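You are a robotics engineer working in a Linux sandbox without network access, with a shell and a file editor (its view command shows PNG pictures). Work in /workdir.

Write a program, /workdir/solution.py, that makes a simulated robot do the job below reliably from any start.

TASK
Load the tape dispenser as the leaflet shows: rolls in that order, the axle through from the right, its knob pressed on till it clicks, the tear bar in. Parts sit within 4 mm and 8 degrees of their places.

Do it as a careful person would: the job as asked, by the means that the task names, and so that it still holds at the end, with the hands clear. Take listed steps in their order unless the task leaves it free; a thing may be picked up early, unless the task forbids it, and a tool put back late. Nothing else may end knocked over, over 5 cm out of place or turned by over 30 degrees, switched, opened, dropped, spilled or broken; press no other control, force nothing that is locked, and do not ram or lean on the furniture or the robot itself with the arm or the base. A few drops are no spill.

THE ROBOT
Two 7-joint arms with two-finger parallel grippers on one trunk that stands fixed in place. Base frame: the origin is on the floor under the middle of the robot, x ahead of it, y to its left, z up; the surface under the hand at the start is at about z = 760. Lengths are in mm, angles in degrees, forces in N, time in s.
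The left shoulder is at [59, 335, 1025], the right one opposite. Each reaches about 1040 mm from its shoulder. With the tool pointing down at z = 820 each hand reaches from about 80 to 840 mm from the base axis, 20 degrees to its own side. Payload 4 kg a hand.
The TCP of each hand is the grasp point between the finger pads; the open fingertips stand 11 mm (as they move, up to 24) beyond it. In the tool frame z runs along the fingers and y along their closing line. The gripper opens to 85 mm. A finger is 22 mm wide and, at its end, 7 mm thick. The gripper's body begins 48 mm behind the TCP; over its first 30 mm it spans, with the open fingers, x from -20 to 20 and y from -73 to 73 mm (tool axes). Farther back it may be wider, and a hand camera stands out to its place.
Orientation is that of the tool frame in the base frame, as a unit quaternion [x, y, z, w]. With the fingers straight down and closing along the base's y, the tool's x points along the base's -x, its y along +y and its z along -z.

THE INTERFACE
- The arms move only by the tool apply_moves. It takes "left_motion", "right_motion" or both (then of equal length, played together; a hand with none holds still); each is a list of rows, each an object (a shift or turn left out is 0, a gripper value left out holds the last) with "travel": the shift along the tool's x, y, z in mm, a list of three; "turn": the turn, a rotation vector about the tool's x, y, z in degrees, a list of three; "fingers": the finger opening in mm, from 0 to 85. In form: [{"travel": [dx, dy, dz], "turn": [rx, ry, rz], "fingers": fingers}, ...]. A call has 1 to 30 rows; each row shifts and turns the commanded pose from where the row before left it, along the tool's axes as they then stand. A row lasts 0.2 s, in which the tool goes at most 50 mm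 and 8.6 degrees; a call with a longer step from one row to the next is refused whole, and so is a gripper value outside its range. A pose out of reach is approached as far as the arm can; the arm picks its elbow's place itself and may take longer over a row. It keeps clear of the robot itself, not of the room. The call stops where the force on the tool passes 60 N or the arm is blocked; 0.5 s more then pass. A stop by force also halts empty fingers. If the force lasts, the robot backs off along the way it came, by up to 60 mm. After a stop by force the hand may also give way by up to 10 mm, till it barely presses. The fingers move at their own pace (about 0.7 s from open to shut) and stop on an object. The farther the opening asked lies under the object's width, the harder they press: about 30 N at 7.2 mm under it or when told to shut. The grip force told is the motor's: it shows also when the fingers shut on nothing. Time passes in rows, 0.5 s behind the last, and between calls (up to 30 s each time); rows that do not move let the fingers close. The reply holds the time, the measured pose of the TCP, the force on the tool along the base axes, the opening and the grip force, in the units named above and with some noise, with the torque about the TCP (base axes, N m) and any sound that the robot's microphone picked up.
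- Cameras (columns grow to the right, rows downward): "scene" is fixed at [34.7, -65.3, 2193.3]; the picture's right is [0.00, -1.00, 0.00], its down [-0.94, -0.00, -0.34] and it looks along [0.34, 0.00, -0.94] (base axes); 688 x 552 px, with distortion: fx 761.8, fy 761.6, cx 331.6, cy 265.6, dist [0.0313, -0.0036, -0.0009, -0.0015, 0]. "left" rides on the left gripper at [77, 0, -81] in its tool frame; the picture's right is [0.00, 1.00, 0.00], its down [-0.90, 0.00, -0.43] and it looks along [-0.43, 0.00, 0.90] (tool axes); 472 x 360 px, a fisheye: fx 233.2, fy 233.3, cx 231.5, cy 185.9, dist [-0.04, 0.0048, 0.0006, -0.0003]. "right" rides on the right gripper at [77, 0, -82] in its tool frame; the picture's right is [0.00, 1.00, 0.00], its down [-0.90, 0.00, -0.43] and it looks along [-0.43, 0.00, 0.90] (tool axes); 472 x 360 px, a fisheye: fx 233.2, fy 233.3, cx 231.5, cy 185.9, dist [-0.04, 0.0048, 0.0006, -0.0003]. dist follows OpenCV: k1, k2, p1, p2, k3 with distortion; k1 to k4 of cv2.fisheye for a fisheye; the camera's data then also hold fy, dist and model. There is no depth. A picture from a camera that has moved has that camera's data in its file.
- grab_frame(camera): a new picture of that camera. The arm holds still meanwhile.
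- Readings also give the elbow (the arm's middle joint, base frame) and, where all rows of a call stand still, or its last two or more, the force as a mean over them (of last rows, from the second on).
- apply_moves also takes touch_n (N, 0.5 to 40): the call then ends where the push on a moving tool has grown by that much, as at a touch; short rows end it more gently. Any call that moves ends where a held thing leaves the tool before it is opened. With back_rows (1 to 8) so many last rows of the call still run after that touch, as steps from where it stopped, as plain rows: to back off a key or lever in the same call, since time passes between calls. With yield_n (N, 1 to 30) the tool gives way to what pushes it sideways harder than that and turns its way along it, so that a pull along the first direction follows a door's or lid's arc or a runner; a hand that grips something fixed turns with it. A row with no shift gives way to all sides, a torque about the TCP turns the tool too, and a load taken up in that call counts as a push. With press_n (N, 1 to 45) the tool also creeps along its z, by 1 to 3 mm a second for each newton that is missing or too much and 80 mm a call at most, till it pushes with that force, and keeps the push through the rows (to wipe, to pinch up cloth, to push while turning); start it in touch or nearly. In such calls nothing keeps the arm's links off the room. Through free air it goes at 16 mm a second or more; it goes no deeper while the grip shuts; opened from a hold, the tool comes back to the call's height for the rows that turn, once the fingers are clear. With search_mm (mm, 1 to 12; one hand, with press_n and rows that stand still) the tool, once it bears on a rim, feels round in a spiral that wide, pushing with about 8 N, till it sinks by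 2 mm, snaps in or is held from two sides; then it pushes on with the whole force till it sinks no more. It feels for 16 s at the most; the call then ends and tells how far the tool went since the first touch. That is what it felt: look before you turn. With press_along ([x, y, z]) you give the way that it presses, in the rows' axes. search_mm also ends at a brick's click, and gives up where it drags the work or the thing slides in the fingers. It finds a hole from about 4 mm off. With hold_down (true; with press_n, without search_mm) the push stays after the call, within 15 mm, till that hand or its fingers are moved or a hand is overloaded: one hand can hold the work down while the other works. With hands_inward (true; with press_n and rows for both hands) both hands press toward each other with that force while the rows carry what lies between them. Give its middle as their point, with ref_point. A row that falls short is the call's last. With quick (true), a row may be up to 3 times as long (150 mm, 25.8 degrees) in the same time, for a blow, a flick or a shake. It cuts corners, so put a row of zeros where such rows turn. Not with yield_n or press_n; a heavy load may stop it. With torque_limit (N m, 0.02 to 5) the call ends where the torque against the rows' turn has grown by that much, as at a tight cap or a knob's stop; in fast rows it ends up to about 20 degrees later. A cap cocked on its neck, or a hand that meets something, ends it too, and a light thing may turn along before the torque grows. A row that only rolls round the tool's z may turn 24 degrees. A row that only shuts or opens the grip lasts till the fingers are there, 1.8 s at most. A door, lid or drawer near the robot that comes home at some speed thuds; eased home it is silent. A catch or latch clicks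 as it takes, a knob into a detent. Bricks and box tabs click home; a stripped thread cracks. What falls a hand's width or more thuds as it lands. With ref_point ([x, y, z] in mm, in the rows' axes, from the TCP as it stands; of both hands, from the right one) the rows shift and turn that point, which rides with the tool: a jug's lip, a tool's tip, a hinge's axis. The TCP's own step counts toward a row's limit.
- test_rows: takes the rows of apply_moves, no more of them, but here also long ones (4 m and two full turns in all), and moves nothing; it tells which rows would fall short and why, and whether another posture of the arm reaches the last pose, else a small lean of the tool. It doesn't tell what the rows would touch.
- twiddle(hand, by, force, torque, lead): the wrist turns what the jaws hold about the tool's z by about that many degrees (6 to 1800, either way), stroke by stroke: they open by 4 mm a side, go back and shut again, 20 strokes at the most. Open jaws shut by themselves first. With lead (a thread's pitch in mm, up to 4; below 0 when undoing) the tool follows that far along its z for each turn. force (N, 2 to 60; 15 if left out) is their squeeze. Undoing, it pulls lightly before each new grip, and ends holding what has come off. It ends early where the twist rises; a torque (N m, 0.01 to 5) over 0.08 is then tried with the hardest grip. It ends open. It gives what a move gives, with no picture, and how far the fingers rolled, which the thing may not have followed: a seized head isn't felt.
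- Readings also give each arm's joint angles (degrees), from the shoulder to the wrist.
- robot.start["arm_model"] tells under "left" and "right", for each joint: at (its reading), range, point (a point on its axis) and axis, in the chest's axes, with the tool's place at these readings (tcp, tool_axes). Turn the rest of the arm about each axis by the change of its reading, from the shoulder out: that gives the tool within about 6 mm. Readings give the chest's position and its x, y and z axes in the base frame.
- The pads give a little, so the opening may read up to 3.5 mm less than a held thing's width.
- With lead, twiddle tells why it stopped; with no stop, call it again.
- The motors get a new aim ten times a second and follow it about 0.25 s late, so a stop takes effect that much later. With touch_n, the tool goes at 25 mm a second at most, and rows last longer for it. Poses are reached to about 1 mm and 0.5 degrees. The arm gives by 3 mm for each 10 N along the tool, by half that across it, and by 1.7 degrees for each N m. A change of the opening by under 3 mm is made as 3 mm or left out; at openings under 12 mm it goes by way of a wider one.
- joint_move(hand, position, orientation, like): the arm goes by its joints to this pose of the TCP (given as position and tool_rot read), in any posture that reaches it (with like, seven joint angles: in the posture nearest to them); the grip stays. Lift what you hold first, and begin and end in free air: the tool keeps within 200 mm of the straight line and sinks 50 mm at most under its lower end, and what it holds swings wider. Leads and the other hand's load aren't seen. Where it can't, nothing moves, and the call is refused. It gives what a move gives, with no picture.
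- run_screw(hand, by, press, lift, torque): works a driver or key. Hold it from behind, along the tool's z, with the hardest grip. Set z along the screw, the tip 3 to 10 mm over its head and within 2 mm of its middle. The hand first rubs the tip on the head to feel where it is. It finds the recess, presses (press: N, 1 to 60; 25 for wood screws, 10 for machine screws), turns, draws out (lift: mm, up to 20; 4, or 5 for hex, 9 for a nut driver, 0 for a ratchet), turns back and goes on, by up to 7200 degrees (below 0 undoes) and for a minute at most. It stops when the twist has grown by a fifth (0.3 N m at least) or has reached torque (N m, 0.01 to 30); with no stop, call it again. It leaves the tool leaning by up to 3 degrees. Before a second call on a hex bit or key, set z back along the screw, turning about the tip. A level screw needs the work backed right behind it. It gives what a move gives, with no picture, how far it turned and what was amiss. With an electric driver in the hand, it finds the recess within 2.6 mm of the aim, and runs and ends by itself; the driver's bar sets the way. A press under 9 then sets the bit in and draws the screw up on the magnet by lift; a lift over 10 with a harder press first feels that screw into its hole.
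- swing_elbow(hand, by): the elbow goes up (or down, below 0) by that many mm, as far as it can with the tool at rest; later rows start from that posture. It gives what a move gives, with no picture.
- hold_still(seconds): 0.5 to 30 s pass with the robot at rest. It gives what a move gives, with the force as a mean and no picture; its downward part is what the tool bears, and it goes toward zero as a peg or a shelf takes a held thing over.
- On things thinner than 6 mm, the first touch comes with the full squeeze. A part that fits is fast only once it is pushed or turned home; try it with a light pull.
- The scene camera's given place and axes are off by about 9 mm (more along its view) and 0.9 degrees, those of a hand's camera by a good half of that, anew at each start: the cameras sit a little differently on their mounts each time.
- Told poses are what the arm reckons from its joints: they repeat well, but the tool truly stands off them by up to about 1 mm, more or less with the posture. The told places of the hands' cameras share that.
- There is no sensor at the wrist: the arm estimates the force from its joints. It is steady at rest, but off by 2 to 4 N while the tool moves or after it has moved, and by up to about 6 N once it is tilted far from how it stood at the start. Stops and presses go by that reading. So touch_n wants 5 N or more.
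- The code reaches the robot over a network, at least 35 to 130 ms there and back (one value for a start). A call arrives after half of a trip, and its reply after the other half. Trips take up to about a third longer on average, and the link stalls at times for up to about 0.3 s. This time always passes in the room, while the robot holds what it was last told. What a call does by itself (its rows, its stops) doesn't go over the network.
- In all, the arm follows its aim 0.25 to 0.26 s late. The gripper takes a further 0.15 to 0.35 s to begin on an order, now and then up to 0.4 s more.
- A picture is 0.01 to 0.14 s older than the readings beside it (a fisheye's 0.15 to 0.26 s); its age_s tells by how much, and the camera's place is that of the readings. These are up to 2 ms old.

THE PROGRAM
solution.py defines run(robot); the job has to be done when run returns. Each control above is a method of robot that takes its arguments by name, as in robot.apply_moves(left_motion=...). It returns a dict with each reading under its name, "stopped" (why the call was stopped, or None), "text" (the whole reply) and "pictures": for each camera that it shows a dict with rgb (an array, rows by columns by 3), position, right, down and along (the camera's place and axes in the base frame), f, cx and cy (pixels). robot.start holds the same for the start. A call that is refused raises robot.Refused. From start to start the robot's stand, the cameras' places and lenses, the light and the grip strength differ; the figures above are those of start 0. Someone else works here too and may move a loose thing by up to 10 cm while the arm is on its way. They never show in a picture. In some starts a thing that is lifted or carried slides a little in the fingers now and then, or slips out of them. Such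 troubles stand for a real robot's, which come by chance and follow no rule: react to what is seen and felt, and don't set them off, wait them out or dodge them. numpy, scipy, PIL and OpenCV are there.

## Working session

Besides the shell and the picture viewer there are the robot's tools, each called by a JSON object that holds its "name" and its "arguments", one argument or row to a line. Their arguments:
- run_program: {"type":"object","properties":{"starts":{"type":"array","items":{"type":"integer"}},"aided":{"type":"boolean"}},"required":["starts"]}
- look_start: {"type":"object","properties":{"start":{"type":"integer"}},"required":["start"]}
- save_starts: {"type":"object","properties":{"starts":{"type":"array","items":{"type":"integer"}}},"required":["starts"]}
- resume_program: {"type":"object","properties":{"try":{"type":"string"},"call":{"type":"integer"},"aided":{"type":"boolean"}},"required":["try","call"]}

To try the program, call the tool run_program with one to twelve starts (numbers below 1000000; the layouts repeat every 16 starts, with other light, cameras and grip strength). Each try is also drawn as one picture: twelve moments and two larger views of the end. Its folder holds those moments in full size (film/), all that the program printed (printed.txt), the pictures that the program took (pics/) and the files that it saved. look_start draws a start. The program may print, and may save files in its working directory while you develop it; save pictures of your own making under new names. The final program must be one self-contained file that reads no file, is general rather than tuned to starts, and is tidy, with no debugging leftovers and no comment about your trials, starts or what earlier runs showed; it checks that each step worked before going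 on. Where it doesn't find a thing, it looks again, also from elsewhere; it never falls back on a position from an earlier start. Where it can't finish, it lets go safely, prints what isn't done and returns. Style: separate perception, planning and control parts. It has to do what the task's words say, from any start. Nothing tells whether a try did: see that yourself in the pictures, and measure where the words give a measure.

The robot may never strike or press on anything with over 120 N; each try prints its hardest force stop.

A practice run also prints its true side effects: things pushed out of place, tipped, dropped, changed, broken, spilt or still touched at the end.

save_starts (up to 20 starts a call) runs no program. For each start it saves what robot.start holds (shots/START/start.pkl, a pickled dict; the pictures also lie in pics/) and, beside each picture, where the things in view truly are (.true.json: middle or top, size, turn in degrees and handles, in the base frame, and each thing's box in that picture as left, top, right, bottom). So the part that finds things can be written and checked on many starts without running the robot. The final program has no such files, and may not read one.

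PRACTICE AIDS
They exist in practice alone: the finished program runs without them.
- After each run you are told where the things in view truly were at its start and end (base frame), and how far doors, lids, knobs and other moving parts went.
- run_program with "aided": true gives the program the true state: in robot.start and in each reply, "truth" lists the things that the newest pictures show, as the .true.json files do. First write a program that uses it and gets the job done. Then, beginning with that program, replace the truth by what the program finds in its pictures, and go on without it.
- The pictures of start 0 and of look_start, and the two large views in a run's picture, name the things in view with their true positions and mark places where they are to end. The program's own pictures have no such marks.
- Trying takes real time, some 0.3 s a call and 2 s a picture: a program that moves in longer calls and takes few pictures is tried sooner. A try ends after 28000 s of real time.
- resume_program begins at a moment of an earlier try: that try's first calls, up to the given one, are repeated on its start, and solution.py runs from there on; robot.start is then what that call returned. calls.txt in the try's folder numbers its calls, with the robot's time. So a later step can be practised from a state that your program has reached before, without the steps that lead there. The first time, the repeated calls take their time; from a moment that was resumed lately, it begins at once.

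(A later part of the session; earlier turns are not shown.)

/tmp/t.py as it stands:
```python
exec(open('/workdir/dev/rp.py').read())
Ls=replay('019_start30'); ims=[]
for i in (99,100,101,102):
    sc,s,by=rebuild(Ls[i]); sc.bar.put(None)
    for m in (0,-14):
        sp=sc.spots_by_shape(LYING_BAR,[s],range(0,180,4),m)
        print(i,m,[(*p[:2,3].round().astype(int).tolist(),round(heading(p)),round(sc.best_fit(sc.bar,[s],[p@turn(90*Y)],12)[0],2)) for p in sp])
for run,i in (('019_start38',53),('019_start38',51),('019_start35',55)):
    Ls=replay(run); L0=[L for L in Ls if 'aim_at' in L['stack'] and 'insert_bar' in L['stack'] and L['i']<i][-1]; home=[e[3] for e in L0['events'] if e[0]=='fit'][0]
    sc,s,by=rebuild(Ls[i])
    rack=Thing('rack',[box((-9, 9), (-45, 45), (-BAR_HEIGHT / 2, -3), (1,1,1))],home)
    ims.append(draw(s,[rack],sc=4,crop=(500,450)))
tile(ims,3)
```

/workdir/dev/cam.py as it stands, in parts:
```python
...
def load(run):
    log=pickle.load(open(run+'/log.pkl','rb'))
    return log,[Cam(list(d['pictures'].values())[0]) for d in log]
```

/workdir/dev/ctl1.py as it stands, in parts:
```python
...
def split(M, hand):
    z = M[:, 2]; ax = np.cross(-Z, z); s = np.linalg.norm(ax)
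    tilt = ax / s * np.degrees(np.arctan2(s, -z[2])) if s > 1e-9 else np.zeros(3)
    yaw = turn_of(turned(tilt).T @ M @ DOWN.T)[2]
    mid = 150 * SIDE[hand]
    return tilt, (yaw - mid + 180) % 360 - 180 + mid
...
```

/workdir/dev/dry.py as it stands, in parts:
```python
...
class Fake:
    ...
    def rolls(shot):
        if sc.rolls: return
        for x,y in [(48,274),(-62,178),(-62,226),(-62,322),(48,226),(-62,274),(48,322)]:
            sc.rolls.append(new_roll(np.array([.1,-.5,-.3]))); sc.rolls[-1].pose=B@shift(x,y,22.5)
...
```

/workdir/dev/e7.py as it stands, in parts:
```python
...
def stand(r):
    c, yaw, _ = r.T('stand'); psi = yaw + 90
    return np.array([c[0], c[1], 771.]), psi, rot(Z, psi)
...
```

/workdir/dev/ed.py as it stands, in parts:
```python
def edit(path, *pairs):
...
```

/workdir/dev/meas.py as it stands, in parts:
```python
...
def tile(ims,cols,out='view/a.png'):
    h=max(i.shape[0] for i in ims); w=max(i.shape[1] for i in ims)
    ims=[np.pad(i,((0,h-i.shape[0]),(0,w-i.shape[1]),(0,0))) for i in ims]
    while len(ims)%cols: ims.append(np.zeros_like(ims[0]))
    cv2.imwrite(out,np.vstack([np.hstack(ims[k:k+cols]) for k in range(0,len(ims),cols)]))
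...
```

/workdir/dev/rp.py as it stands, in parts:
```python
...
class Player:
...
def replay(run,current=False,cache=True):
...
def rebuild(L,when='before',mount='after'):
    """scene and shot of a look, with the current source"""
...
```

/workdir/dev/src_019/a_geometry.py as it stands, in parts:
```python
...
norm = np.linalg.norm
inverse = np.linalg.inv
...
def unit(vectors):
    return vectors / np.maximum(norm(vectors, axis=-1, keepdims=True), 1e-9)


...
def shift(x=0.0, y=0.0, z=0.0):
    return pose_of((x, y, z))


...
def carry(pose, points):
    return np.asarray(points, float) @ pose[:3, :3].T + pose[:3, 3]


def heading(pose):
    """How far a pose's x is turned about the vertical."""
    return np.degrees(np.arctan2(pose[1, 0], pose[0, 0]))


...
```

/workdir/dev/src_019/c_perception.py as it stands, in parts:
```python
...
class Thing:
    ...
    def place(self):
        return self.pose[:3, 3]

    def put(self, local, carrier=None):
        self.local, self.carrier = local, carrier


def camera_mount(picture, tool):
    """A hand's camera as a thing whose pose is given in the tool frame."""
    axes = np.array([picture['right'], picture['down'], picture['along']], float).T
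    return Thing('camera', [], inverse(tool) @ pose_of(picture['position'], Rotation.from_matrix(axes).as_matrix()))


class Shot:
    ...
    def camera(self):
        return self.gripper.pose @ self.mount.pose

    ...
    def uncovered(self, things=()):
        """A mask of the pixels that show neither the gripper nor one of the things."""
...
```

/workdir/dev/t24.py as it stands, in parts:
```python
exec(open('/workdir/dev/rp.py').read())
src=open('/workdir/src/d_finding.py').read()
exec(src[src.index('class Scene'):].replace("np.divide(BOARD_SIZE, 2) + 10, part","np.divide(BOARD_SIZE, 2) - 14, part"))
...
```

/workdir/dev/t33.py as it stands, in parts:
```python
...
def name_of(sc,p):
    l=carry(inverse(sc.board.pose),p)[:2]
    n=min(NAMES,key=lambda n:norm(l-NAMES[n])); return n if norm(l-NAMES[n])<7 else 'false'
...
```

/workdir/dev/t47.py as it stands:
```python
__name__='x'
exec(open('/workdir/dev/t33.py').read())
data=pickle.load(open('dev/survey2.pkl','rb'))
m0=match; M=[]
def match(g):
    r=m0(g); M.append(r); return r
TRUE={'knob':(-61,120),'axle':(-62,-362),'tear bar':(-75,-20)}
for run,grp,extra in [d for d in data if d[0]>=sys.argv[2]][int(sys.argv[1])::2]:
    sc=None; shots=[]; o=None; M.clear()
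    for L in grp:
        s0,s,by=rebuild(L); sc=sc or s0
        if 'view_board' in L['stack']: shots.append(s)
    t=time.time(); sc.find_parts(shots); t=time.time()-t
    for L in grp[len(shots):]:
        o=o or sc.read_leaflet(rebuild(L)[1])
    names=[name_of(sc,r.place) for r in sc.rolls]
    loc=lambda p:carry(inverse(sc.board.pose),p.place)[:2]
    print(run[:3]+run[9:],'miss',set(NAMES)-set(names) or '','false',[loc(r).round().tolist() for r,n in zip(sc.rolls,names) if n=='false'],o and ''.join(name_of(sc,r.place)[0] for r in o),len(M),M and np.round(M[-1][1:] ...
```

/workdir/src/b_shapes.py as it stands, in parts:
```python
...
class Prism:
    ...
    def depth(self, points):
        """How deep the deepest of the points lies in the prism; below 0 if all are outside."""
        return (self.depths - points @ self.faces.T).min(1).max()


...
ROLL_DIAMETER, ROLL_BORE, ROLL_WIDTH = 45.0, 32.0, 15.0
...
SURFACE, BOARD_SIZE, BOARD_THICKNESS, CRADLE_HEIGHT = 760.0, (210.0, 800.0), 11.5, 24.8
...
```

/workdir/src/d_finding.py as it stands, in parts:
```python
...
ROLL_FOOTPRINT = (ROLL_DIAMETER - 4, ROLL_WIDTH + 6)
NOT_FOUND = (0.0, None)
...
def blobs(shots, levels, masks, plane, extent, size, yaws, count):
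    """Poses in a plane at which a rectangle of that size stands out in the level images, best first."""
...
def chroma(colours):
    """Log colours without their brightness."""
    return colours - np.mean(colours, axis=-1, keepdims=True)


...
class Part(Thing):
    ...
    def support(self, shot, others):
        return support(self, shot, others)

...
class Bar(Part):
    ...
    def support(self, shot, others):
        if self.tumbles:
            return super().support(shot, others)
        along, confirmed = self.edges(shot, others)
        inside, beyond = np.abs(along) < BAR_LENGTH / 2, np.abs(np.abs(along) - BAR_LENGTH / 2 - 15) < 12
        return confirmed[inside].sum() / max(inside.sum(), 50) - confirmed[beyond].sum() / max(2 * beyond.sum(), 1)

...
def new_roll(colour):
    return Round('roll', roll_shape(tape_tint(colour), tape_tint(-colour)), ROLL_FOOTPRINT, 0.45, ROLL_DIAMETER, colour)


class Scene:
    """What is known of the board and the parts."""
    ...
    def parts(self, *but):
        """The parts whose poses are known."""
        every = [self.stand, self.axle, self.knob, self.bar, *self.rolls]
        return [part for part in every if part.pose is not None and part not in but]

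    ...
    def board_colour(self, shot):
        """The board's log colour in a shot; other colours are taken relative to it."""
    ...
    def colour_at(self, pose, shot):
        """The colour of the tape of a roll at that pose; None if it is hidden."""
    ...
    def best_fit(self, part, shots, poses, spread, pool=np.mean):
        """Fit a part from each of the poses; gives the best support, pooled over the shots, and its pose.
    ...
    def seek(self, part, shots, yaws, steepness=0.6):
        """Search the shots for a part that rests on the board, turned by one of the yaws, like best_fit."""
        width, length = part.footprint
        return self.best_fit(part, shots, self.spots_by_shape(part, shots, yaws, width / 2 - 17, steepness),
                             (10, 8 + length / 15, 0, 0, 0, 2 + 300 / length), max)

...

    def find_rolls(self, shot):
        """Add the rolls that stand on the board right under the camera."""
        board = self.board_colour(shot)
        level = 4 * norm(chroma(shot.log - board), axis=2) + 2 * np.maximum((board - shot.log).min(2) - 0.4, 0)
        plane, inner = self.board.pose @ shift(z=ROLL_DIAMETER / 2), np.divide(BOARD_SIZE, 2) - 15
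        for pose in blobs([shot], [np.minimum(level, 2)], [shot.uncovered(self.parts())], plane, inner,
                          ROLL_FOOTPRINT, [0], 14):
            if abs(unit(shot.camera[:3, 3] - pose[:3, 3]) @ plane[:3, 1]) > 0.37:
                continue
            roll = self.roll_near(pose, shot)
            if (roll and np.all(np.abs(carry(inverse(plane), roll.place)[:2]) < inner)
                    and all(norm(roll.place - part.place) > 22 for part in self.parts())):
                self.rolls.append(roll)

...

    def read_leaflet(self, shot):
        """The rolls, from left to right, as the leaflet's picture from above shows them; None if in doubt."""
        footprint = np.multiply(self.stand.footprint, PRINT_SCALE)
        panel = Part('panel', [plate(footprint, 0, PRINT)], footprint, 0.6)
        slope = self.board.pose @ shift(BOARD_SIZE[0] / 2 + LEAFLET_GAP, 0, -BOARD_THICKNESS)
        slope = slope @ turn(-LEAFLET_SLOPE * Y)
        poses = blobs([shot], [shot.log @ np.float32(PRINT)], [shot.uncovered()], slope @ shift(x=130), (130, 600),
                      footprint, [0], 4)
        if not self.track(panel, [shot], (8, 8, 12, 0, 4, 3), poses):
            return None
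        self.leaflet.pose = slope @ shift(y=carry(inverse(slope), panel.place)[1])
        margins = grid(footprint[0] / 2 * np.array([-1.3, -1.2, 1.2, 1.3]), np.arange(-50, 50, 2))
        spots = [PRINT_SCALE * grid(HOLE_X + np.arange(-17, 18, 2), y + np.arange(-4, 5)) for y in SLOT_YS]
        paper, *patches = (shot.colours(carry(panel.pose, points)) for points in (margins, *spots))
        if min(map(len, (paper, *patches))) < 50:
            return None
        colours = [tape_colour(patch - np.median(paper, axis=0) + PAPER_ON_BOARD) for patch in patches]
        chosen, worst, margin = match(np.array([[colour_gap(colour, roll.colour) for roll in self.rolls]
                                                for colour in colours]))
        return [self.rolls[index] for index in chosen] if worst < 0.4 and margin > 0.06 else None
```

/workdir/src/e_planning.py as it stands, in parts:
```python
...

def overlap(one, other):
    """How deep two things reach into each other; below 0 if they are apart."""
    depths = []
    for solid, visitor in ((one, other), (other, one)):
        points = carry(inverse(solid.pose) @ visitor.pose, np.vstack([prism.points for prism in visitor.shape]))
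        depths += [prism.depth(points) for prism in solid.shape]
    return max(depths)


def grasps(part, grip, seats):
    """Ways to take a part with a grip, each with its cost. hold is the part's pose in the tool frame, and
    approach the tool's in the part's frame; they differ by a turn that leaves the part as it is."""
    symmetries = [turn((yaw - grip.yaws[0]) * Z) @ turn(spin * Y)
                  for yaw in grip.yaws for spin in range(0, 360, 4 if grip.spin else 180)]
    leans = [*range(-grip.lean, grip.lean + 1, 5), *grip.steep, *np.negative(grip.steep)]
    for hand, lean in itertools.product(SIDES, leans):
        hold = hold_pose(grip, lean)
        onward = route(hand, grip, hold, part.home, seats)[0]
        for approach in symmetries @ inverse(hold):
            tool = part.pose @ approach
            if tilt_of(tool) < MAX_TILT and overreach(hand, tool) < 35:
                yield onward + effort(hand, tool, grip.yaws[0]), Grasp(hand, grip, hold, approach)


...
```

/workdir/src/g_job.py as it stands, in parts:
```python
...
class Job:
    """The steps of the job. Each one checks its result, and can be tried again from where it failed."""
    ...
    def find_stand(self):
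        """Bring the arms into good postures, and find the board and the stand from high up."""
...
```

```bash
cd /workdir; cat > /tmp/e5.py <<'E'
exec(open('/workdir/dev/ed.py').read())
edit('e_planning.py',(("def overlap(","def grasps("),""))
edit('c_perception.py',("def camera_mount(",'''def overlap(one, other):
    """How deep two things reach into each other; below 0 if they are apart."""
    depths = []
    for solid, visitor in ((one, other), (other, one)):
        points = carry(inverse(solid.pose) @ visitor.pose, np.vstack([prism.points for prism in visitor.shape]))
        depths += [prism.depth(points) for prism in solid.shape]
    return max(depths)


def camera_mount('''))
edit('d_finding.py',
(("    def find_rolls(","    def read_leaflet"),'''    def possible_rolls(self, shot):
        """What may be rolls, of whatever colour, on the board right under the camera; each with its support.

        A faint outline will do if, unlike a shadow, it has a vivid colour.
        """
        board = self.board_colour(shot)
        level = 4 * norm(chroma(shot.log - board), axis=2) + 2 * np.maximum((board - shot.log).min(2) - 0.4, 0)
        plane, inner = self.board.pose @ shift(z=ROLL_DIAMETER / 2), np.divide(BOARD_SIZE, 2) - 15
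        for spot in blobs([shot], [np.minimum(level, 2)], [shot.uncovered(self.parts())], plane, inner,
                          ROLL_FOOTPRINT, [0], 14):
            if abs(unit(shot.camera[:3, 3] - spot[:3, 3]) @ plane[:3, 1]) < 0.4:
                quality, roll = self.roll_near(spot, shot)
                if (roll and np.all(np.abs(carry(inverse(plane), roll.place)[:2]) < inner)
                        and (quality > 0.7 or norm(chroma(roll.colour)) > 0.22)):
                    yield quality, roll

    def roll_near(self, pose, shot):
        """Fit a roll of the colour that is seen there; gives its support and the roll."""
        for spread in ((8, 10, 0, 0, 0, 12), (3, 3, 0, 0, 0, 5)):
            colour = self.colour_at(pose, shot)
            if colour is None:
                return NOT_FOUND
            roll = new_roll(colour)
            quality, pose = self.best_fit(roll, [shot], [pose], spread)
            if quality < 0.28:
                return NOT_FOUND
        roll.put(pose)
        return quality, roll

    def find_parts(self, shots):
        """Find the loose parts in shots from along the board; the rolls last, as any colour may be theirs."""
        self.rolls.clear()
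        for part in (self.bar, self.axle, self.knob):
            quality, pose = max((self.seek(part, [shot], range(-12, 13, 4)) for shot in shots), key=first)
            part.put(pose if quality >= part.enough else None)
        for _, roll in sorted((find for shot in shots for find in self.possible_rolls(shot)), key=first, reverse=True):
            if all(overlap(roll, part) < 0 for part in self.parts()):
                self.rolls.append(roll)
        for part in self.parts(self.stand):
            part.home = part.pose

'''))
E
python3 /tmp/e5.py; (timeout 570 python3 dev/t47.py 0 0 > /tmp/o0 2>&1 & timeout 570 python3 dev/t47.py 1 0 > /tmp/o1 2>&1; wait); sort /tmp/o0 /tmp/o1 | awk '{ if ($0 !~ /miss  false \[\] typrgob 1/) print; else printf "%s ", $8 }'
```

```text
0.22] 0.23] 0.19] 0.16] 0.25] 0.25] 0.17] 0.22] 0.18] 01325 miss {'orange', 'black', 'pink'} false [[-67.0, 365.0], [-67.0, 268.0]] typrgfb 1 [0.18 0.49] [6, None, 4] 4
0.25] 0.19] 0.3 0.24] 0.25] 0.25] 0.28] 0.15] 0.19] 0.18] 0.2 0.24] 0.2 0.25] 0.2 0.22] 0188 miss {'pink'} false [] typrgob 1 [0.18 0.56] [1, None, 2] 5
0.23] 0.24] 01929 miss  false [] None 0 [] [1, 1, 22] 10
0.14] 0.25] 0.22] 0.15] 0.18] 0.17] 01937 miss  false [[-65.0, 304.0]] typrgob 1 [0.16 0.08] [2, 3, 2] 9
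0.22] 
```

```bash
cd /workdir; cat > dev/t48.py <<'E'
exec(open('/workdir/dev/rp.py').read())
import copy
# stand finding with the current source on recorded starts
for f in sorted(glob.glob('runs/01[89]_*/rec.pkl'))[int(sys.argv[1])::2]:
    run=f.split('/')[1]; P=Player(run); P.hook=None; job=Job(P); q=[]
    c0=Scene.calibrate
    def cal(sc,m,shots):
        r=c0(sc,m,shots); q.append([round(support(sc.stand,s),2) for s in shots]); return r
    job.scene.calibrate=lambda m,s:cal(job.scene,m,s)
    try: job.find_stand()
    except (End,Setback) as e: print('ERR',repr(e))
    print(run,carry(inverse(job.scene.board.pose),job.stand.place).round(1),job.stand.place.round(1),np.array(q).ravel(),flush=True)
E
(timeout 280 python3 dev/t48.py 0 > /tmp/p0 2>&1 & timeout 280 python3 dev/t48.py 1 > /tmp/p1 2>&1; wait); sort /tmp/p0 /tmp/p1
```

```text
018_start10 [32.8 19.8  0. ] [707.2 -59.8 771.5] [0.75 0.71 0.73 0.72]
018_start11 [19.5 -1.3  0. ] [ 691.2 -180.9  771.5] []
018_start12 [31.7 20.3  0. ] [ 606.7 -160.4  771.8] [0.82 0.81 0.81 0.83]
018_start13 [30.3 20.5  0. ] [705.9 -60.1 771.4] [0.75 0.67 0.74 0.71]
018_start14 [32.5 20.3  0. ] [ 707.1 -159.9  772.2] [0.85 0.79 0.71 0.73]
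018_start15 [32.3 20.2  0. ] [ 706.5 -159.7  771.7] [0.84 0.81 0.76 0.76]
018_start8 [31.1 19.3  0. ] [ 705.7 -211.1  770.6] [0.8  0.84 0.65 0.76]
018_start9 [29.4 24.5  0. ] [ 606.5 -160.   772.1] [0.82 0.79 0.8  0.79]
019_start28 [30.1 22.   0. ] [ 606.4 -159.4  772. ] [0.81 0.79 0.78 0.79]
019_start29 [31.7 19.5  0. ] [706.6 -60.2 771.5] [0.74 0.68 0.75 0.71]
019_start30 [32.4 19.8  0. ] [ 706.9 -159.4  771.5] [0.83 0.76 0.72 0.73]
019_start31 [28.8 20.9  0. ] [ 707.  -160.1  772.2] [0.82 0.75 0.73 0.74]
019_start32 [30.  20.6  0. ] [ 606.6 -110.8  772.2] [0.83 0.81 0.84 0.85]
019_start33 [31.1 19.1  0. ] [557.2 -59.  771.5] []
019_start34 [35.2 19.4  0. ] [ 707.2 -208.3  771.2] [0.81 0.79 0.69 0.72]
019_start35 [31.5 18.1  0. ] [ 607.4 -160.6  772.2] [0.83 0.78 0.77 0.79]
019_start36 [32.  19.4  0. ] [706.9 -60.2 772.3] [0.85 0.78 0.84 0.85]
019_start37 [31.7 19.7  0. ] [ 707.2 -159.4  771.7] [0.75 0.73 0.69 0.71]
019_start38 [31.1 21.5  0. ] [ 607.1 -109.2  771.7] [0.77 0.73 0.74 0.71]
019_start39 [29.2 20.8  0. ] [556.5 -59.7 771.6] [0.81 0.74 0.79 0.78]
ERR End()
ERR End()
```

```bash
cd /workdir; sed -i 's/if all(overlap(roll, part) < 0 for part/if all(overlap(roll, part) < -8 for part/' src/d_finding.py; cat > /tmp/t.py <<'E'
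__name__='x'
exec(open('/workdir/dev/t33.py').read())
data={d[0]:d for d in pickle.load(open('dev/survey2.pkl','rb'))}
ims=[]
for run in ('013_start25','018_start8'):
    sc,s,by=rebuild(data[run][1][0])
    q,r=sc.roll_near(sc.board.pose@shift(48,370,22.5),s); print(q,r and r.colour,r and norm(chroma(r.colour)),r and carry(inverse(sc.board.pose),r.place))
    print([(round(q,2),name_of(sc,r.place)) for q,r in sc.possible_rolls(s)])
    ims.append(draw(s,[r] if r else [],sc=1.3))
P=Player('018_start11'); P.hook=None; job=Job(P); S=[]
bf=Scene.best_fit
def best_fit(sc,part,shots,poses,spread,*a):
    if part is sc.stand:
        S[:]=shots
        for p in poses: q,pp=bf(sc,part,shots,[p],spread,*a); print(p[:2,3].round(),round(heading(p)),q,pp[:2,3].round(),round(heading(pp)))
    return bf(sc,part,shots,poses,spread,*a)
Scene.best_fit=best_fit
try: job.find_stand()
except End: pass
Ls=replay('018_start11'); print([e[:3] for e in Ls[1]['events']],Ls[1]['after']['parts'][0]['pose'][:3,3])
for s,L in zip(S,Ls): s.rgb=L['picture']['rgb']; s.tag=''; ims.append(draw(s,[job.stand,job.scene.board],sc=1.3))
tile(ims,2)
E
python3 /tmp/t.py
```

```text
0.40731959388486777 [-0.78 -0.88 -0.87] 0.08082458 [ 47.41 359.28  22.5 ]
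[(np.float64(0.73), 'teal'), (np.float64(0.73), 'orange'), (np.float64(0.67), 'blue'), (np.float64(0.93), 'false'), (np.float64(0.6), 'red'), (np.float64(0.35), 'false')]
0.0 None None None
[(np.float64(0.75), 'teal'), (np.float64(0.66), 'orange'), (np.float64(0.77), 'blue'), (np.float64(0.89), 'black'), (np.float64(0.58), 'red')]
[ 685. -185.] 0 0.4030135748260576 [ 697. -162.] 6
[ 691. -149.] 0 0.3828189593734508 [ 700. -161.] 3
[ 676. -207.] -20 0.42030415129231286 [ 691. -181.] -1
[ 802. -279.] -10 0.3268956180678714 [ 814. -284.] 0
[ 679. -126.] 20 0.17659669072425166 [ 672. -131.] 22
[ 801. -315.] -10 0.3291519814433319 [ 814. -284.] 0
[ 799. -401.] 0 0.26115627159354304 [ 815. -388.] 0
[('fit', 'board', np.float64(0.7063345056996567)), ('fit', 'stand', np.float64(0.43328251951452257))] [ 691.7  -159.97  771.5 ]
```

View /workdir/view/a.png

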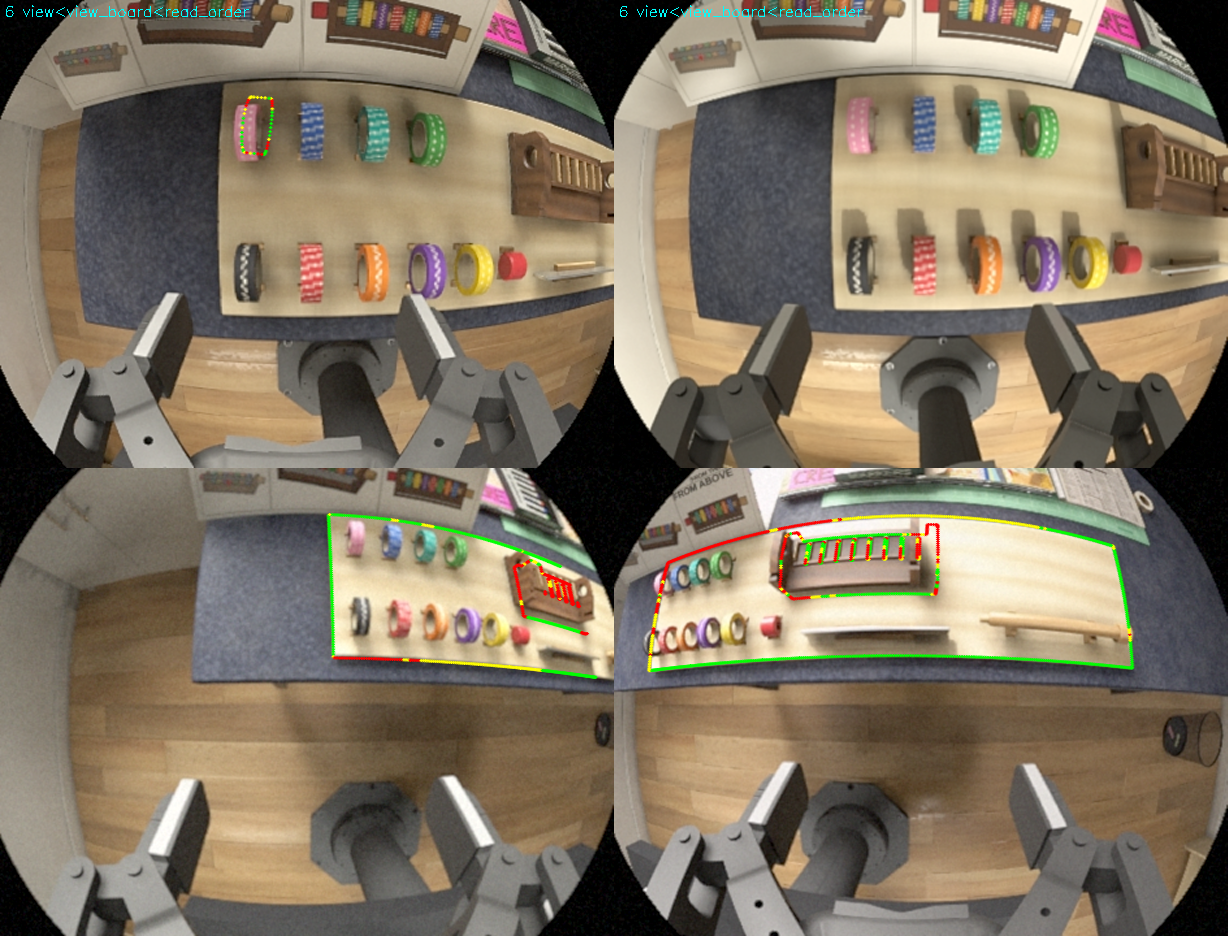

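```bash
cd /workdir && wc -l src/*.py && cat src/a_geometry.py src/b_shapes.py
```

```text
   69 src/a_geometry.py
  189 src/b_shapes.py
  232 src/c_perception.py
  506 src/d_finding.py
  203 src/e_planning.py
  181 src/f_control.py
  513 src/g_job.py
 1893 total
"""Load a tape dispenser: rolls in the leaflet's order, the axle, its knob and the tear bar.

The hand cameras find every part by fitting its outline. Each part is looked at right before it
is picked, again in the fingers before it is put in, and once more after it has been let go.
Lengths are in mm, angles in degrees, forces in N; poses are 4 x 4 matrices in the base frame.
"""
import functools
import itertools
import operator
from collections import namedtuple

import cv2
import numpy as np
from scipy.optimize import linear_sum_assignment
from scipy.spatial.transform import Rotation


# ----------------------------------------------------------------------------------------------
# Geometry
# ----------------------------------------------------------------------------------------------

X, Y, Z = np.eye(3)
norm = np.linalg.norm
inverse = np.linalg.inv
first = operator.itemgetter(0)


def unit(vectors):
    return vectors / np.maximum(norm(vectors, axis=-1, keepdims=True), 1e-9)


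def pose_of(position=(0, 0, 0), axes=np.eye(3)):
    pose = np.eye(4)
    pose[:3, :3], pose[:3, 3] = axes, position
    return pose


def shift(x=0.0, y=0.0, z=0.0):
    return pose_of((x, y, z))


def turn(vector):
    """The pose that turns about a rotation vector."""
    return pose_of(axes=Rotation.from_rotvec(np.radians(vector)).as_matrix())


def twist(step):
    """The pose that shifts by the first three numbers and turns by the last three."""
    return shift(*step[:3]) @ turn(step[3:])


def step_between(start, end):
    """The twist, in the axes of start, that leads to end."""
    change = inverse(start) @ end
    return np.r_[change[:3, 3], np.degrees(Rotation.from_matrix(change[:3, :3]).as_rotvec())]


def carry(pose, points):
    return np.asarray(points, float) @ pose[:3, :3].T + pose[:3, 3]


def heading(pose):
    """How far a pose's x is turned about the vertical."""
    return np.degrees(np.arctan2(pose[1, 0], pose[0, 0]))


def upright(position, yaw=0.0):
    return shift(*position) @ turn(yaw * Z)


# ----------------------------------------------------------------------------------------------
# Shapes of the parts. In a part's own frame y runs along its length and z up.
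# ----------------------------------------------------------------------------------------------

class Prism:
    """A convex polygon drawn out along one axis.

    Its tint weighs the step in log red, green and blue across its outline, from outside to
    inside, so that a clear edge of this material gives 1 or more.
    """
    SPACING = 3.0

    def __init__(self, polygon, axis, low, high, tint):
        self.tint = tint
        along = np.eye(3)[axis]
        corners = np.insert(np.array(polygon, float), axis, 0.0, axis=1)
        following = np.roll(corners, -1, axis=0)
        sides = unit(np.cross(following - corners, along))
        sides *= np.sign(sides[0] @ (corners[0] - corners.mean(0)))
        self.faces = np.vstack([sides, -along, along])
        self.depths = np.r_[np.sum(sides * corners, axis=1), -low, high]

        count = len(corners)
        edges = [(corners[i] + level * along, following[i] + level * along, i, cap)
                 for level, cap in ((low, count), (high, count + 1)) for i in range(count)]
        self.flat = high - low < 1
        if not self.flat:
            edges += [(corners[i] + low * along, corners[i] + high * along, i, (i - 1) % count)
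                      for i in range(count)]
        points, tangents, between = [], [], []
        for start, end, one, other in edges:
            pieces = max(3 if self.flat and count == 4 else 1, round(norm(end - start) / self.SPACING))
            points += [start + (end - start) * (k + 0.5) / pieces for k in range(pieces)]
            tangents += [end - start] * pieces
            between += [(one, other)] * pieces
        self.points, self.between = np.array(points), np.array(between)
        self.tangents = unit(np.array(tangents))

    def outline(self, eye):
        """Points of the outline as seen from eye, with their tangents and outward directions."""
        facing = (self.faces @ eye > self.depths)[self.between]
        keep = facing[:, 0] != facing[:, 1]
        if self.flat:
            keep &= np.abs(unit(self.points - eye) @ self.faces[-1]) > 0.35
        points, tangents = self.points[keep], self.tangents[keep]
        outward = unit(np.cross(tangents, points - eye))
        outward *= np.sign(np.sum(outward * self.faces[self.between[keep]].sum(1), axis=1))[:, None]
        return points, tangents, outward

    def distance(self, eye, rays):
        """How far each ray from eye goes till it meets the prism; infinite if it misses."""
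        slopes = rays @ self.faces.T
        slopes[np.abs(slopes) < 1e-9] = 1e-9
        crossings = (self.depths - self.faces @ eye) / slopes
        enters = np.where(slopes < 0, crossings, -np.inf).max(1)
        leaves = np.where(slopes > 0, crossings, np.inf).min(1)
        return np.where((enters < leaves) & (leaves > 0), enters, np.inf)

    def depth(self, points):
        """How deep the deepest of the points lies in the prism; below 0 if all are outside."""
        return (self.depths - points @ self.faces.T).min(1).max()


def box(xs, ys, zs, tint):
    (x0, x1), (y0, y1) = xs, ys
    return Prism([(x0, y0), (x1, y0), (x1, y1), (x0, y1)], 2, *zs, tint)


def cylinder(diameter, ys, tint):
    angles = np.linspace(0, 2 * np.pi, 40, endpoint=False)
    return Prism(np.c_[np.cos(angles), np.sin(angles)] * diameter / 2, 1, *sorted(ys), tint)


DARK_WOOD = (1.5, -4.0, -1.5)
LIGHT_WOOD = (2.0, 3.0, 0.0)
AXLE_WOOD = (12.0, 0.0, -12.0)
PALE_WOOD = (2.0, 1.0, -1.0)
RED = (3.0, -3.0, 0.0)
METAL = (-5.0, 0.0, 6.0)
BLACK = (-1.5, -1.0, 0.0)
GREY = (2.0, 2.0, 2.0)
PRINT = (-0.5, -1.0, -1.0)
BOARD_COLOUR = np.array([0.17, 0.05, -0.22])
AXLE_COLOUR = np.array([-0.13, -0.3, -0.48])
KNOB_COLOUR = np.array([0.05, -0.9, -0.6])
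PAPER_ON_BOARD = 0.3 - BOARD_COLOUR
STAND_ON_BOARD = np.array([-0.65, -0.85, -0.9])

ROLL_DIAMETER, ROLL_BORE, ROLL_WIDTH = 45.0, 32.0, 15.0
HEAD_DIAMETER, HEAD_LENGTH, SHAFT_LENGTH, PEG_LENGTH = 28.0, 24.0, 192.0, 11.0
KNOB_DIAMETER, KNOB_LENGTH, CHAMFER = 28.0, 22.0, 2.2
BAR_THICKNESS, BAR_LENGTH, BAR_HEIGHT = 4.0, 182.5, 24.0
STAND_END, WALL_THICKNESS, WALL_TOP = 95.5, 12.0, 55.0
SLOT_COUNT, SLOT_PITCH = 7, 20.85
SLOT_YS = ((SLOT_COUNT - 1) / 2 - np.arange(SLOT_COUNT)) * SLOT_PITCH
HOLE_X, HOLE_Z = 13.0, 36.0
GROOVE_X, GROOVE_FLOOR, GROOVE_TOP = -32.4, 28.0, 46.7
SURFACE, BOARD_SIZE, BOARD_THICKNESS, CRADLE_HEIGHT = 760.0, (210.0, 800.0), 11.5, 24.8
PRINT_SCALE, LEAFLET_SLOPE, LEAFLET_GAP = 0.6, 60.0, 8.0
PAD_WIDTH, PAD_LENGTH = 22.0, 37.5


def plate(size, z, tint):
    across, along = np.divide(size, 2)
    return box((-across, across), (-along, along), (z - 0.01, z), tint)


def stand_shape():
    """Its origin lies under its middle, on the board; the groove is on the side of -x."""
    shape = [box((-42.8, 42.8), (-STAND_END, STAND_END), (1.3, 13.1), DARK_WOOD)]
    front = [(-42.8, 13), (-42.8, 44), (-40.2, GROOVE_TOP), (-30, GROOVE_TOP), (-30, 13)]
    back = [(-30, 13), (-30, GROOVE_TOP), (-7.5, WALL_TOP), (28.5, WALL_TOP), (37.5, 46.5), (37.5, 13)]
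    for low in (-STAND_END, STAND_END - WALL_THICKNESS):
        shape += [Prism(profile, 1, low, low + WALL_THICKNESS, DARK_WOOD) for profile in (front, back)]
    for y in (np.arange(SLOT_COUNT + 1) - SLOT_COUNT / 2) * SLOT_PITCH:
        shape.append(box((-2.7, 29.5), (y - 1.4, y + 1.4), (24, 24.01), LIGHT_WOOD))
    return shape


def roll_shape(tape, core):
    half = ROLL_WIDTH / 2
    return [cylinder(ROLL_DIAMETER, (-half, half), tape),
            cylinder(ROLL_BORE, (half, half + 0.01), core),
            cylinder(ROLL_BORE, (-half, -half - 0.01), core)]


def axle_shape():
    """Its origin is the middle of its head."""
    neck = HEAD_LENGTH / 2
    end = neck + SHAFT_LENGTH
    return [cylinder(HEAD_DIAMETER, (CHAMFER - neck, neck), AXLE_WOOD),
            cylinder(HEAD_DIAMETER - 2 * CHAMFER, (-neck, 2 * CHAMFER - neck), AXLE_WOOD),
            cylinder(18, (neck, end - 1), AXLE_WOOD),
            cylinder(10, (end - 1, end + PEG_LENGTH), AXLE_WOOD)]


def knob_shape():
    """Its bore opens toward -y."""
    half = KNOB_LENGTH / 2
    return [cylinder(KNOB_DIAMETER, (-half, half - CHAMFER), RED),
            cylinder(KNOB_DIAMETER - 2 * CHAMFER, (half - 2 * CHAMFER, half), RED)]


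def bar_shape():
    x, y, z = BAR_THICKNESS / 2, BAR_LENGTH / 2, BAR_HEIGHT / 2
    return [box((-x, x), (-y, y), (-z, z), METAL)]


def bar_top(length):
    return [plate((BAR_THICKNESS, length), BAR_HEIGHT / 2, METAL)]


def rack_shape():
    """The slotted block that the tear bar stands in, in the bar's frame."""
    return [box((-9, 9), (-49, 49), (-BAR_HEIGHT / 2, -3), None)]


def table_shape():
    """In the board's frame: the board and the table under it."""
    across, along = np.divide(BOARD_SIZE, 2)
    return [box((-across, across), (-along, along), (-50, 0), None),
            box((-across - 100, across + 250), (-along - 200, along + 200), (-50, -BOARD_THICKNESS), None)]


def leaflet_shape():
    """The sheet and the room behind it. Its origin is on its foot, under its picture from above."""
    return [box((0, 270), (-85, 335), (-250, 0), None)]


def fingertip(opening):
    """How far the fingertips stand beyond the TCP."""
    return float(np.interp(opening, (0, 28, 45, 60, 85), (24.3, 24, 22, 19, 10.7)))


def gripper_shape(opening):
    """In the tool frame: both pads with their lighter flanks, and roughly what else hides the view."""
    tip, half = fingertip(opening), PAD_WIDTH / 2
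    heel = tip - PAD_LENGTH
    shape = [box((-40, 40), (-45, 45), (-120, -60), None)]
    for side in (-1, 1):
        face, liner, back = side * (opening / 2 + np.array([0, 1.3, 6.2]))
        flank = [(liner, heel), (back, heel), (back, tip - 0.6), (liner, tip - 0.6)]
        shape += [box((-half, half), (face, liner), (heel, tip - 0.3), BLACK),
                  Prism(flank, 0, half + 0.2, half + 0.21, GREY),
                  box((-8, 8), (liner, back + side * 8), (heel - 8, tip - 5), None),
                  box((-20, 19), (face + side * 2, back + side * 42), (-80, heel - 6), None)]
    return shape
```

```bash
cd /workdir && cat src/c_perception.py
```

```text
# ----------------------------------------------------------------------------------------------
# Perception: pictures and outline fitting
# ----------------------------------------------------------------------------------------------

class Thing:
    """Something with a shape and a pose. If it rides on a carrier, local is its pose on that."""

    def __init__(self, name, shape, pose=None):
        self.name, self.shape, self.local, self.carrier = name, shape, pose, None

    @property
    def pose(self):
        return self.carrier.pose @ self.local if self.carrier else self.local

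    @pose.setter
    def pose(self, pose):
        self.local = inverse(self.carrier.pose) @ pose if self.carrier else pose

    @property
    def place(self):
        return self.pose[:3, 3]

    def put(self, local, carrier=None):
        self.local, self.carrier = local, carrier


def overlap(one, other):
    """How deep two things reach into each other; below 0 if they are apart."""
    depths = []
    for solid, visitor in ((one, other), (other, one)):
        points = carry(inverse(solid.pose) @ visitor.pose, np.vstack([prism.points for prism in visitor.shape]))
        depths += [prism.depth(points) for prism in solid.shape]
    return max(depths)


def camera_mount(picture, tool):
    """A hand's camera as a thing whose pose is given in the tool frame."""
    axes = np.array([picture['right'], picture['down'], picture['along']], float).T
    return Thing('camera', [], inverse(tool) @ pose_of(picture['position'], Rotation.from_matrix(axes).as_matrix()))


class Shot:
    """A picture of a hand's fisheye camera."""

    def __init__(self, picture, mount, tool, opening):
        self.mount = mount
        self.gripper = Thing('gripper', gripper_shape(opening), tool)
        self.focal = np.array([picture['f'], picture['fy']])
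        self.centre = np.array([picture['cx'], picture['cy']])
        self.lens = np.r_[picture['dist'][3::-1], 1.0]
        rgb = picture['rgb'].astype(np.float32)
        self.linear = cv2.GaussianBlur((rgb / 255) ** 2.2, (0, 0), 0.6)
        self.log = np.log(cv2.GaussianBlur(rgb, (0, 0), 0.7) + 10)

    @property
    def camera(self):
        return self.gripper.pose @ self.mount.pose

    def project(self, points):
        local = carry(inverse(self.camera), points)
        radius = np.hypot(local[..., 0], local[..., 1]) + 1e-9
        angle = np.minimum(np.arctan2(radius, local[..., 2]), 1.8)
        spread = angle * np.polyval(self.lens, angle ** 2) / radius
        return local[..., :2] * spread[..., None] * self.focal + self.centre

    def shows(self, pixels, margin=4):
        """Which pixels lie in the picture and in the lens's circle."""
        size = np.array(self.log.shape[1::-1])
        return (np.all((pixels > margin) & (pixels < size - 1 - margin), axis=-1)
                & (norm(pixels - self.centre, axis=-1) < size[0] / 2 - 4 - margin))

    def overlooks(self, points, steepness):
        """Whether all the points are in the picture, with the sine of the view's slope at least steepness."""
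        return self.shows(self.project(points)).all() and unit(self.camera[:3, 3] - points)[:, 2].min() >= steepness

    def surfaces(self, points, things):
        """For each prism of the things, how far before the points the line of sight meets it."""
        eye = self.camera[:3, 3]
        rays, ranges = unit(points - eye), norm(points - eye, axis=-1)
        for thing in things:
            local_eye, local_rays = carry(inverse(thing.pose), eye), rays @ thing.pose[:3, :3]
            for prism in thing.shape:
                yield thing, prism, ranges - prism.distance(local_eye, local_rays)

    def uncovered(self, things=()):
        """A mask of the pixels that show neither the gripper nor one of the things."""
        rows, columns = np.indices(self.log.shape[:2])
        mask = self.shows(np.stack([columns, rows], axis=-1), 1).astype(np.float32)
        for thing in [self.gripper, *things]:
            for prism in thing.shape:
                pixels = self.project(carry(thing.pose, prism.points)).round().astype(np.int32)
                cv2.fillConvexPoly(mask, cv2.convexHull(pixels), 0)
        return cv2.erode(mask, np.ones((3, 3)), borderValue=0)

    def colours(self, points, things=()):
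        """The log colours at those of the points that are in free view."""
        pixels = self.project(points).reshape(1, -1, 2)
        return sample(self.log, pixels)[sample(self.uncovered(things), pixels) > 0.5]


def sample(image, pixels):
    pixels = pixels.astype(np.float32)
    return cv2.remap(image, pixels[..., 0], pixels[..., 1], cv2.INTER_LINEAR, borderMode=cv2.BORDER_REPLICATE)


class Outline:
    """Points of a thing's outline where a shot should show them."""
    STEP, EDGES = 0.5, 4

    def __init__(self, thing, shot, others=()):
        self.thing, self.shot = thing, shot
        eye = carry(inverse(thing.pose), shot.camera[:3, 3])
        pieces = [(*prism.outline(eye), prism.tint) for prism in thing.shape if prism.tint]
        points, tangents, outward = (np.vstack([piece[i] for piece in pieces]) @ thing.pose[:3, :3].T
                                     for i in range(3))
        points = points + thing.place
        tints = np.vstack([np.tile(piece[3], (len(piece[0]), 1)) for piece in pieces])

        keep = shot.shows(shot.project(points))
        for owner, prism, ahead in shot.surfaces(points + 0.8 * outward, dict.fromkeys([thing, shot.gripper, *others])):
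            keep &= ahead < 2
            if owner is thing and prism.tint:
                keep &= np.isinf(ahead) | np.any(tints != prism.tint, axis=1)
        self.points, self.outward, self.tints = points[keep], outward[keep], tints[keep]
        self.pixels = shot.project(self.points)
        self.across = shot.project(self.points + self.outward) - self.pixels
        self.along = unit(shot.project(self.points + tangents[keep]) - self.pixels)

    def edges(self, span):
        """For each point the best edges within span pixels: their outward offsets and strengths.

        Log colour tells which steps belong to the material; linear colour tells just where they are.
        """
        if not len(self.points):
            return np.zeros((2, 0, self.EDGES))
        steps = np.arange(-span - 3, span + 3.01, self.STEP)
        line = self.pixels[:, None] + steps[:, None] * unit(self.across)[:, None]
        log, linear = (sum(sample(image, line + k * self.along[:, None]) for k in (-1.5, 0, 1.5)) / 3
                       for image in (self.shot.log, self.shot.linear))
        level = np.einsum('nsc,nc->ns', log, self.tints)
        rise = np.maximum(level[:, :-8] - level[:, 8:], 0) * self.shot.shows(line[:, 4:-4], 2)
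        if span <= 3:
            level = np.einsum('nsc,nc->ns', linear, self.tints / (linear.mean(1) + 0.002))
        slope = level[:, 1:-3] - level[:, 3:-1] + level[:, :-4] - level[:, 4:]
        before, here, after = slope[:, 1:-3], slope[:, 2:-2], slope[:, 3:-1]
        peak = (here > before) & (here >= after) & (here > 0)
        bend = np.where(peak, 4 * here - 2 * (before + after), np.inf)
        offsets = steps[4:-4] + self.STEP * (after - before) / bend
        strengths = peak * rise ** 2 / (rise ** 2 + 0.6)
        best = np.argsort(-strengths, axis=1)[:, :self.EDGES]
        return np.array([np.take_along_axis(values, best, 1) for values in (offsets, strengths)])

    def confirmed(self):
        """For each point, from 0 to 1, how well the picture shows an edge right there."""
        return agreement(*self.edges(3), np.zeros(len(self.points)), 1.2).max(1)

    def sensitivity(self, target):
        """How many pixels each point moves outward for each part of a twist of the target."""
        if target is self.thing:
            frame, sign = target.pose, 1
        elif target is self.shot.mount:
            frame, sign = self.shot.camera, -1
        else:
            return np.zeros((len(self.points), 6))
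        arms, outward = carry(inverse(frame), self.points), self.outward @ frame[:3, :3]
        return sign * norm(self.across, axis=1)[:, None] * np.hstack([outward, np.radians(np.cross(arms, outward))])


def agreement(offsets, strengths, moved, tolerance):
    """How well each edge agrees with an outline that has moved by so many pixels."""
    return strengths * np.exp(-0.5 * ((offsets - moved[..., None]) / tolerance) ** 2)


def support(thing, shot, others=()):
    """How much of a thing's outline the picture confirms; small if little of it is in view.

    The ends count as much as the sides, so that a long thing can't slip along itself unnoticed.
    """
    outline = Outline(thing, shot, others)
    confirmed = outline.confirmed()
    ends = np.abs(outline.outward @ thing.pose[:3, 1]) > 0.5
    whole = confirmed.sum() / max(len(confirmed), 1)
    shares = [(confirmed[group].sum() + whole) / (group.sum() + 1) for group in (ends, ~ends)]
    return np.sqrt(np.prod(shares)) * min(len(confirmed) / 24, 1)


def fit(freedom, views, others=(), search=True):
    """Move targets (things or camera mounts) till the outlines lie on the pictures' edges.

    freedom gives for each target how far off it may be, as a twist in its own frame; views are
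    pairs of a thing and a shot. With search the whole range is tried first.
    """
    spreads = np.concatenate(list(freedom.values())).astype(float)
    free = spreads > 0
    total = np.zeros(free.sum())
    passes = [(None, (2.5, 2, 1.5))] * search + [(6, (2.5, 1.8, 1.3)), (3, (1.2, 0.8, 0.8))]
    for span, tolerances in passes:
        outlines = [Outline(thing, shot, others) for thing, shot in views]
        effect = np.vstack([np.hstack([outline.sensitivity(target) for target in freedom]) for outline in outlines])
        effect = effect[:, free] * spreads[free]
        if len(effect) < 6:
            return
        reach = span or np.clip(np.ceil(np.percentile(np.abs(effect).sum(1), 75)), 7, 40)
        offsets, strengths = np.concatenate([outline.edges(reach) for outline in outlines], axis=1)
        guesses = np.zeros((1, len(total))) if span else best_guesses(effect, offsets, strengths)
        change = settle(guesses, effect, offsets, strengths, tolerances, total)
        total += change
        steps = np.zeros(len(spreads))
        steps[free] = change * spreads[free]
        for target, step in zip(freedom, steps.reshape(-1, 6)):
            target.pose = target.pose @ twist(step)


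def best_guesses(effect, offsets, strengths):
    guesses = np.random.default_rng(0).uniform(-1, 1, (1500, effect.shape[1]))
    guesses[0] = 0
    some = slice(None, None, len(effect) // 120 + 1)
    scores = agreement(offsets[some], strengths[some], guesses @ effect[some].T, 2.5).max(2).sum(1)
    return guesses[np.argsort(-scores)[:12]]


def settle(guesses, effect, offsets, strengths, tolerances, total):
    """Robust least squares from each guess, in units of the spreads; gives the best result."""
    for tolerance in np.repeat(tolerances, 3):
        votes = agreement(offsets, strengths, guesses @ effect.T, tolerance)
        weights = votes.max(2)
        aims = np.sum(votes * offsets, axis=2) / (votes.sum(2) + 1e-9)
        stiffness = (effect.T * weights[:, None]) @ effect + 2 * np.eye(len(total))
        guesses = np.linalg.solve(stiffness, ((weights * aims) @ effect - 2 * total)[..., None])[..., 0]
    return guesses[agreement(offsets, strengths, guesses @ effect.T, tolerances[-1]).max(2).sum(1).argmax()]
```

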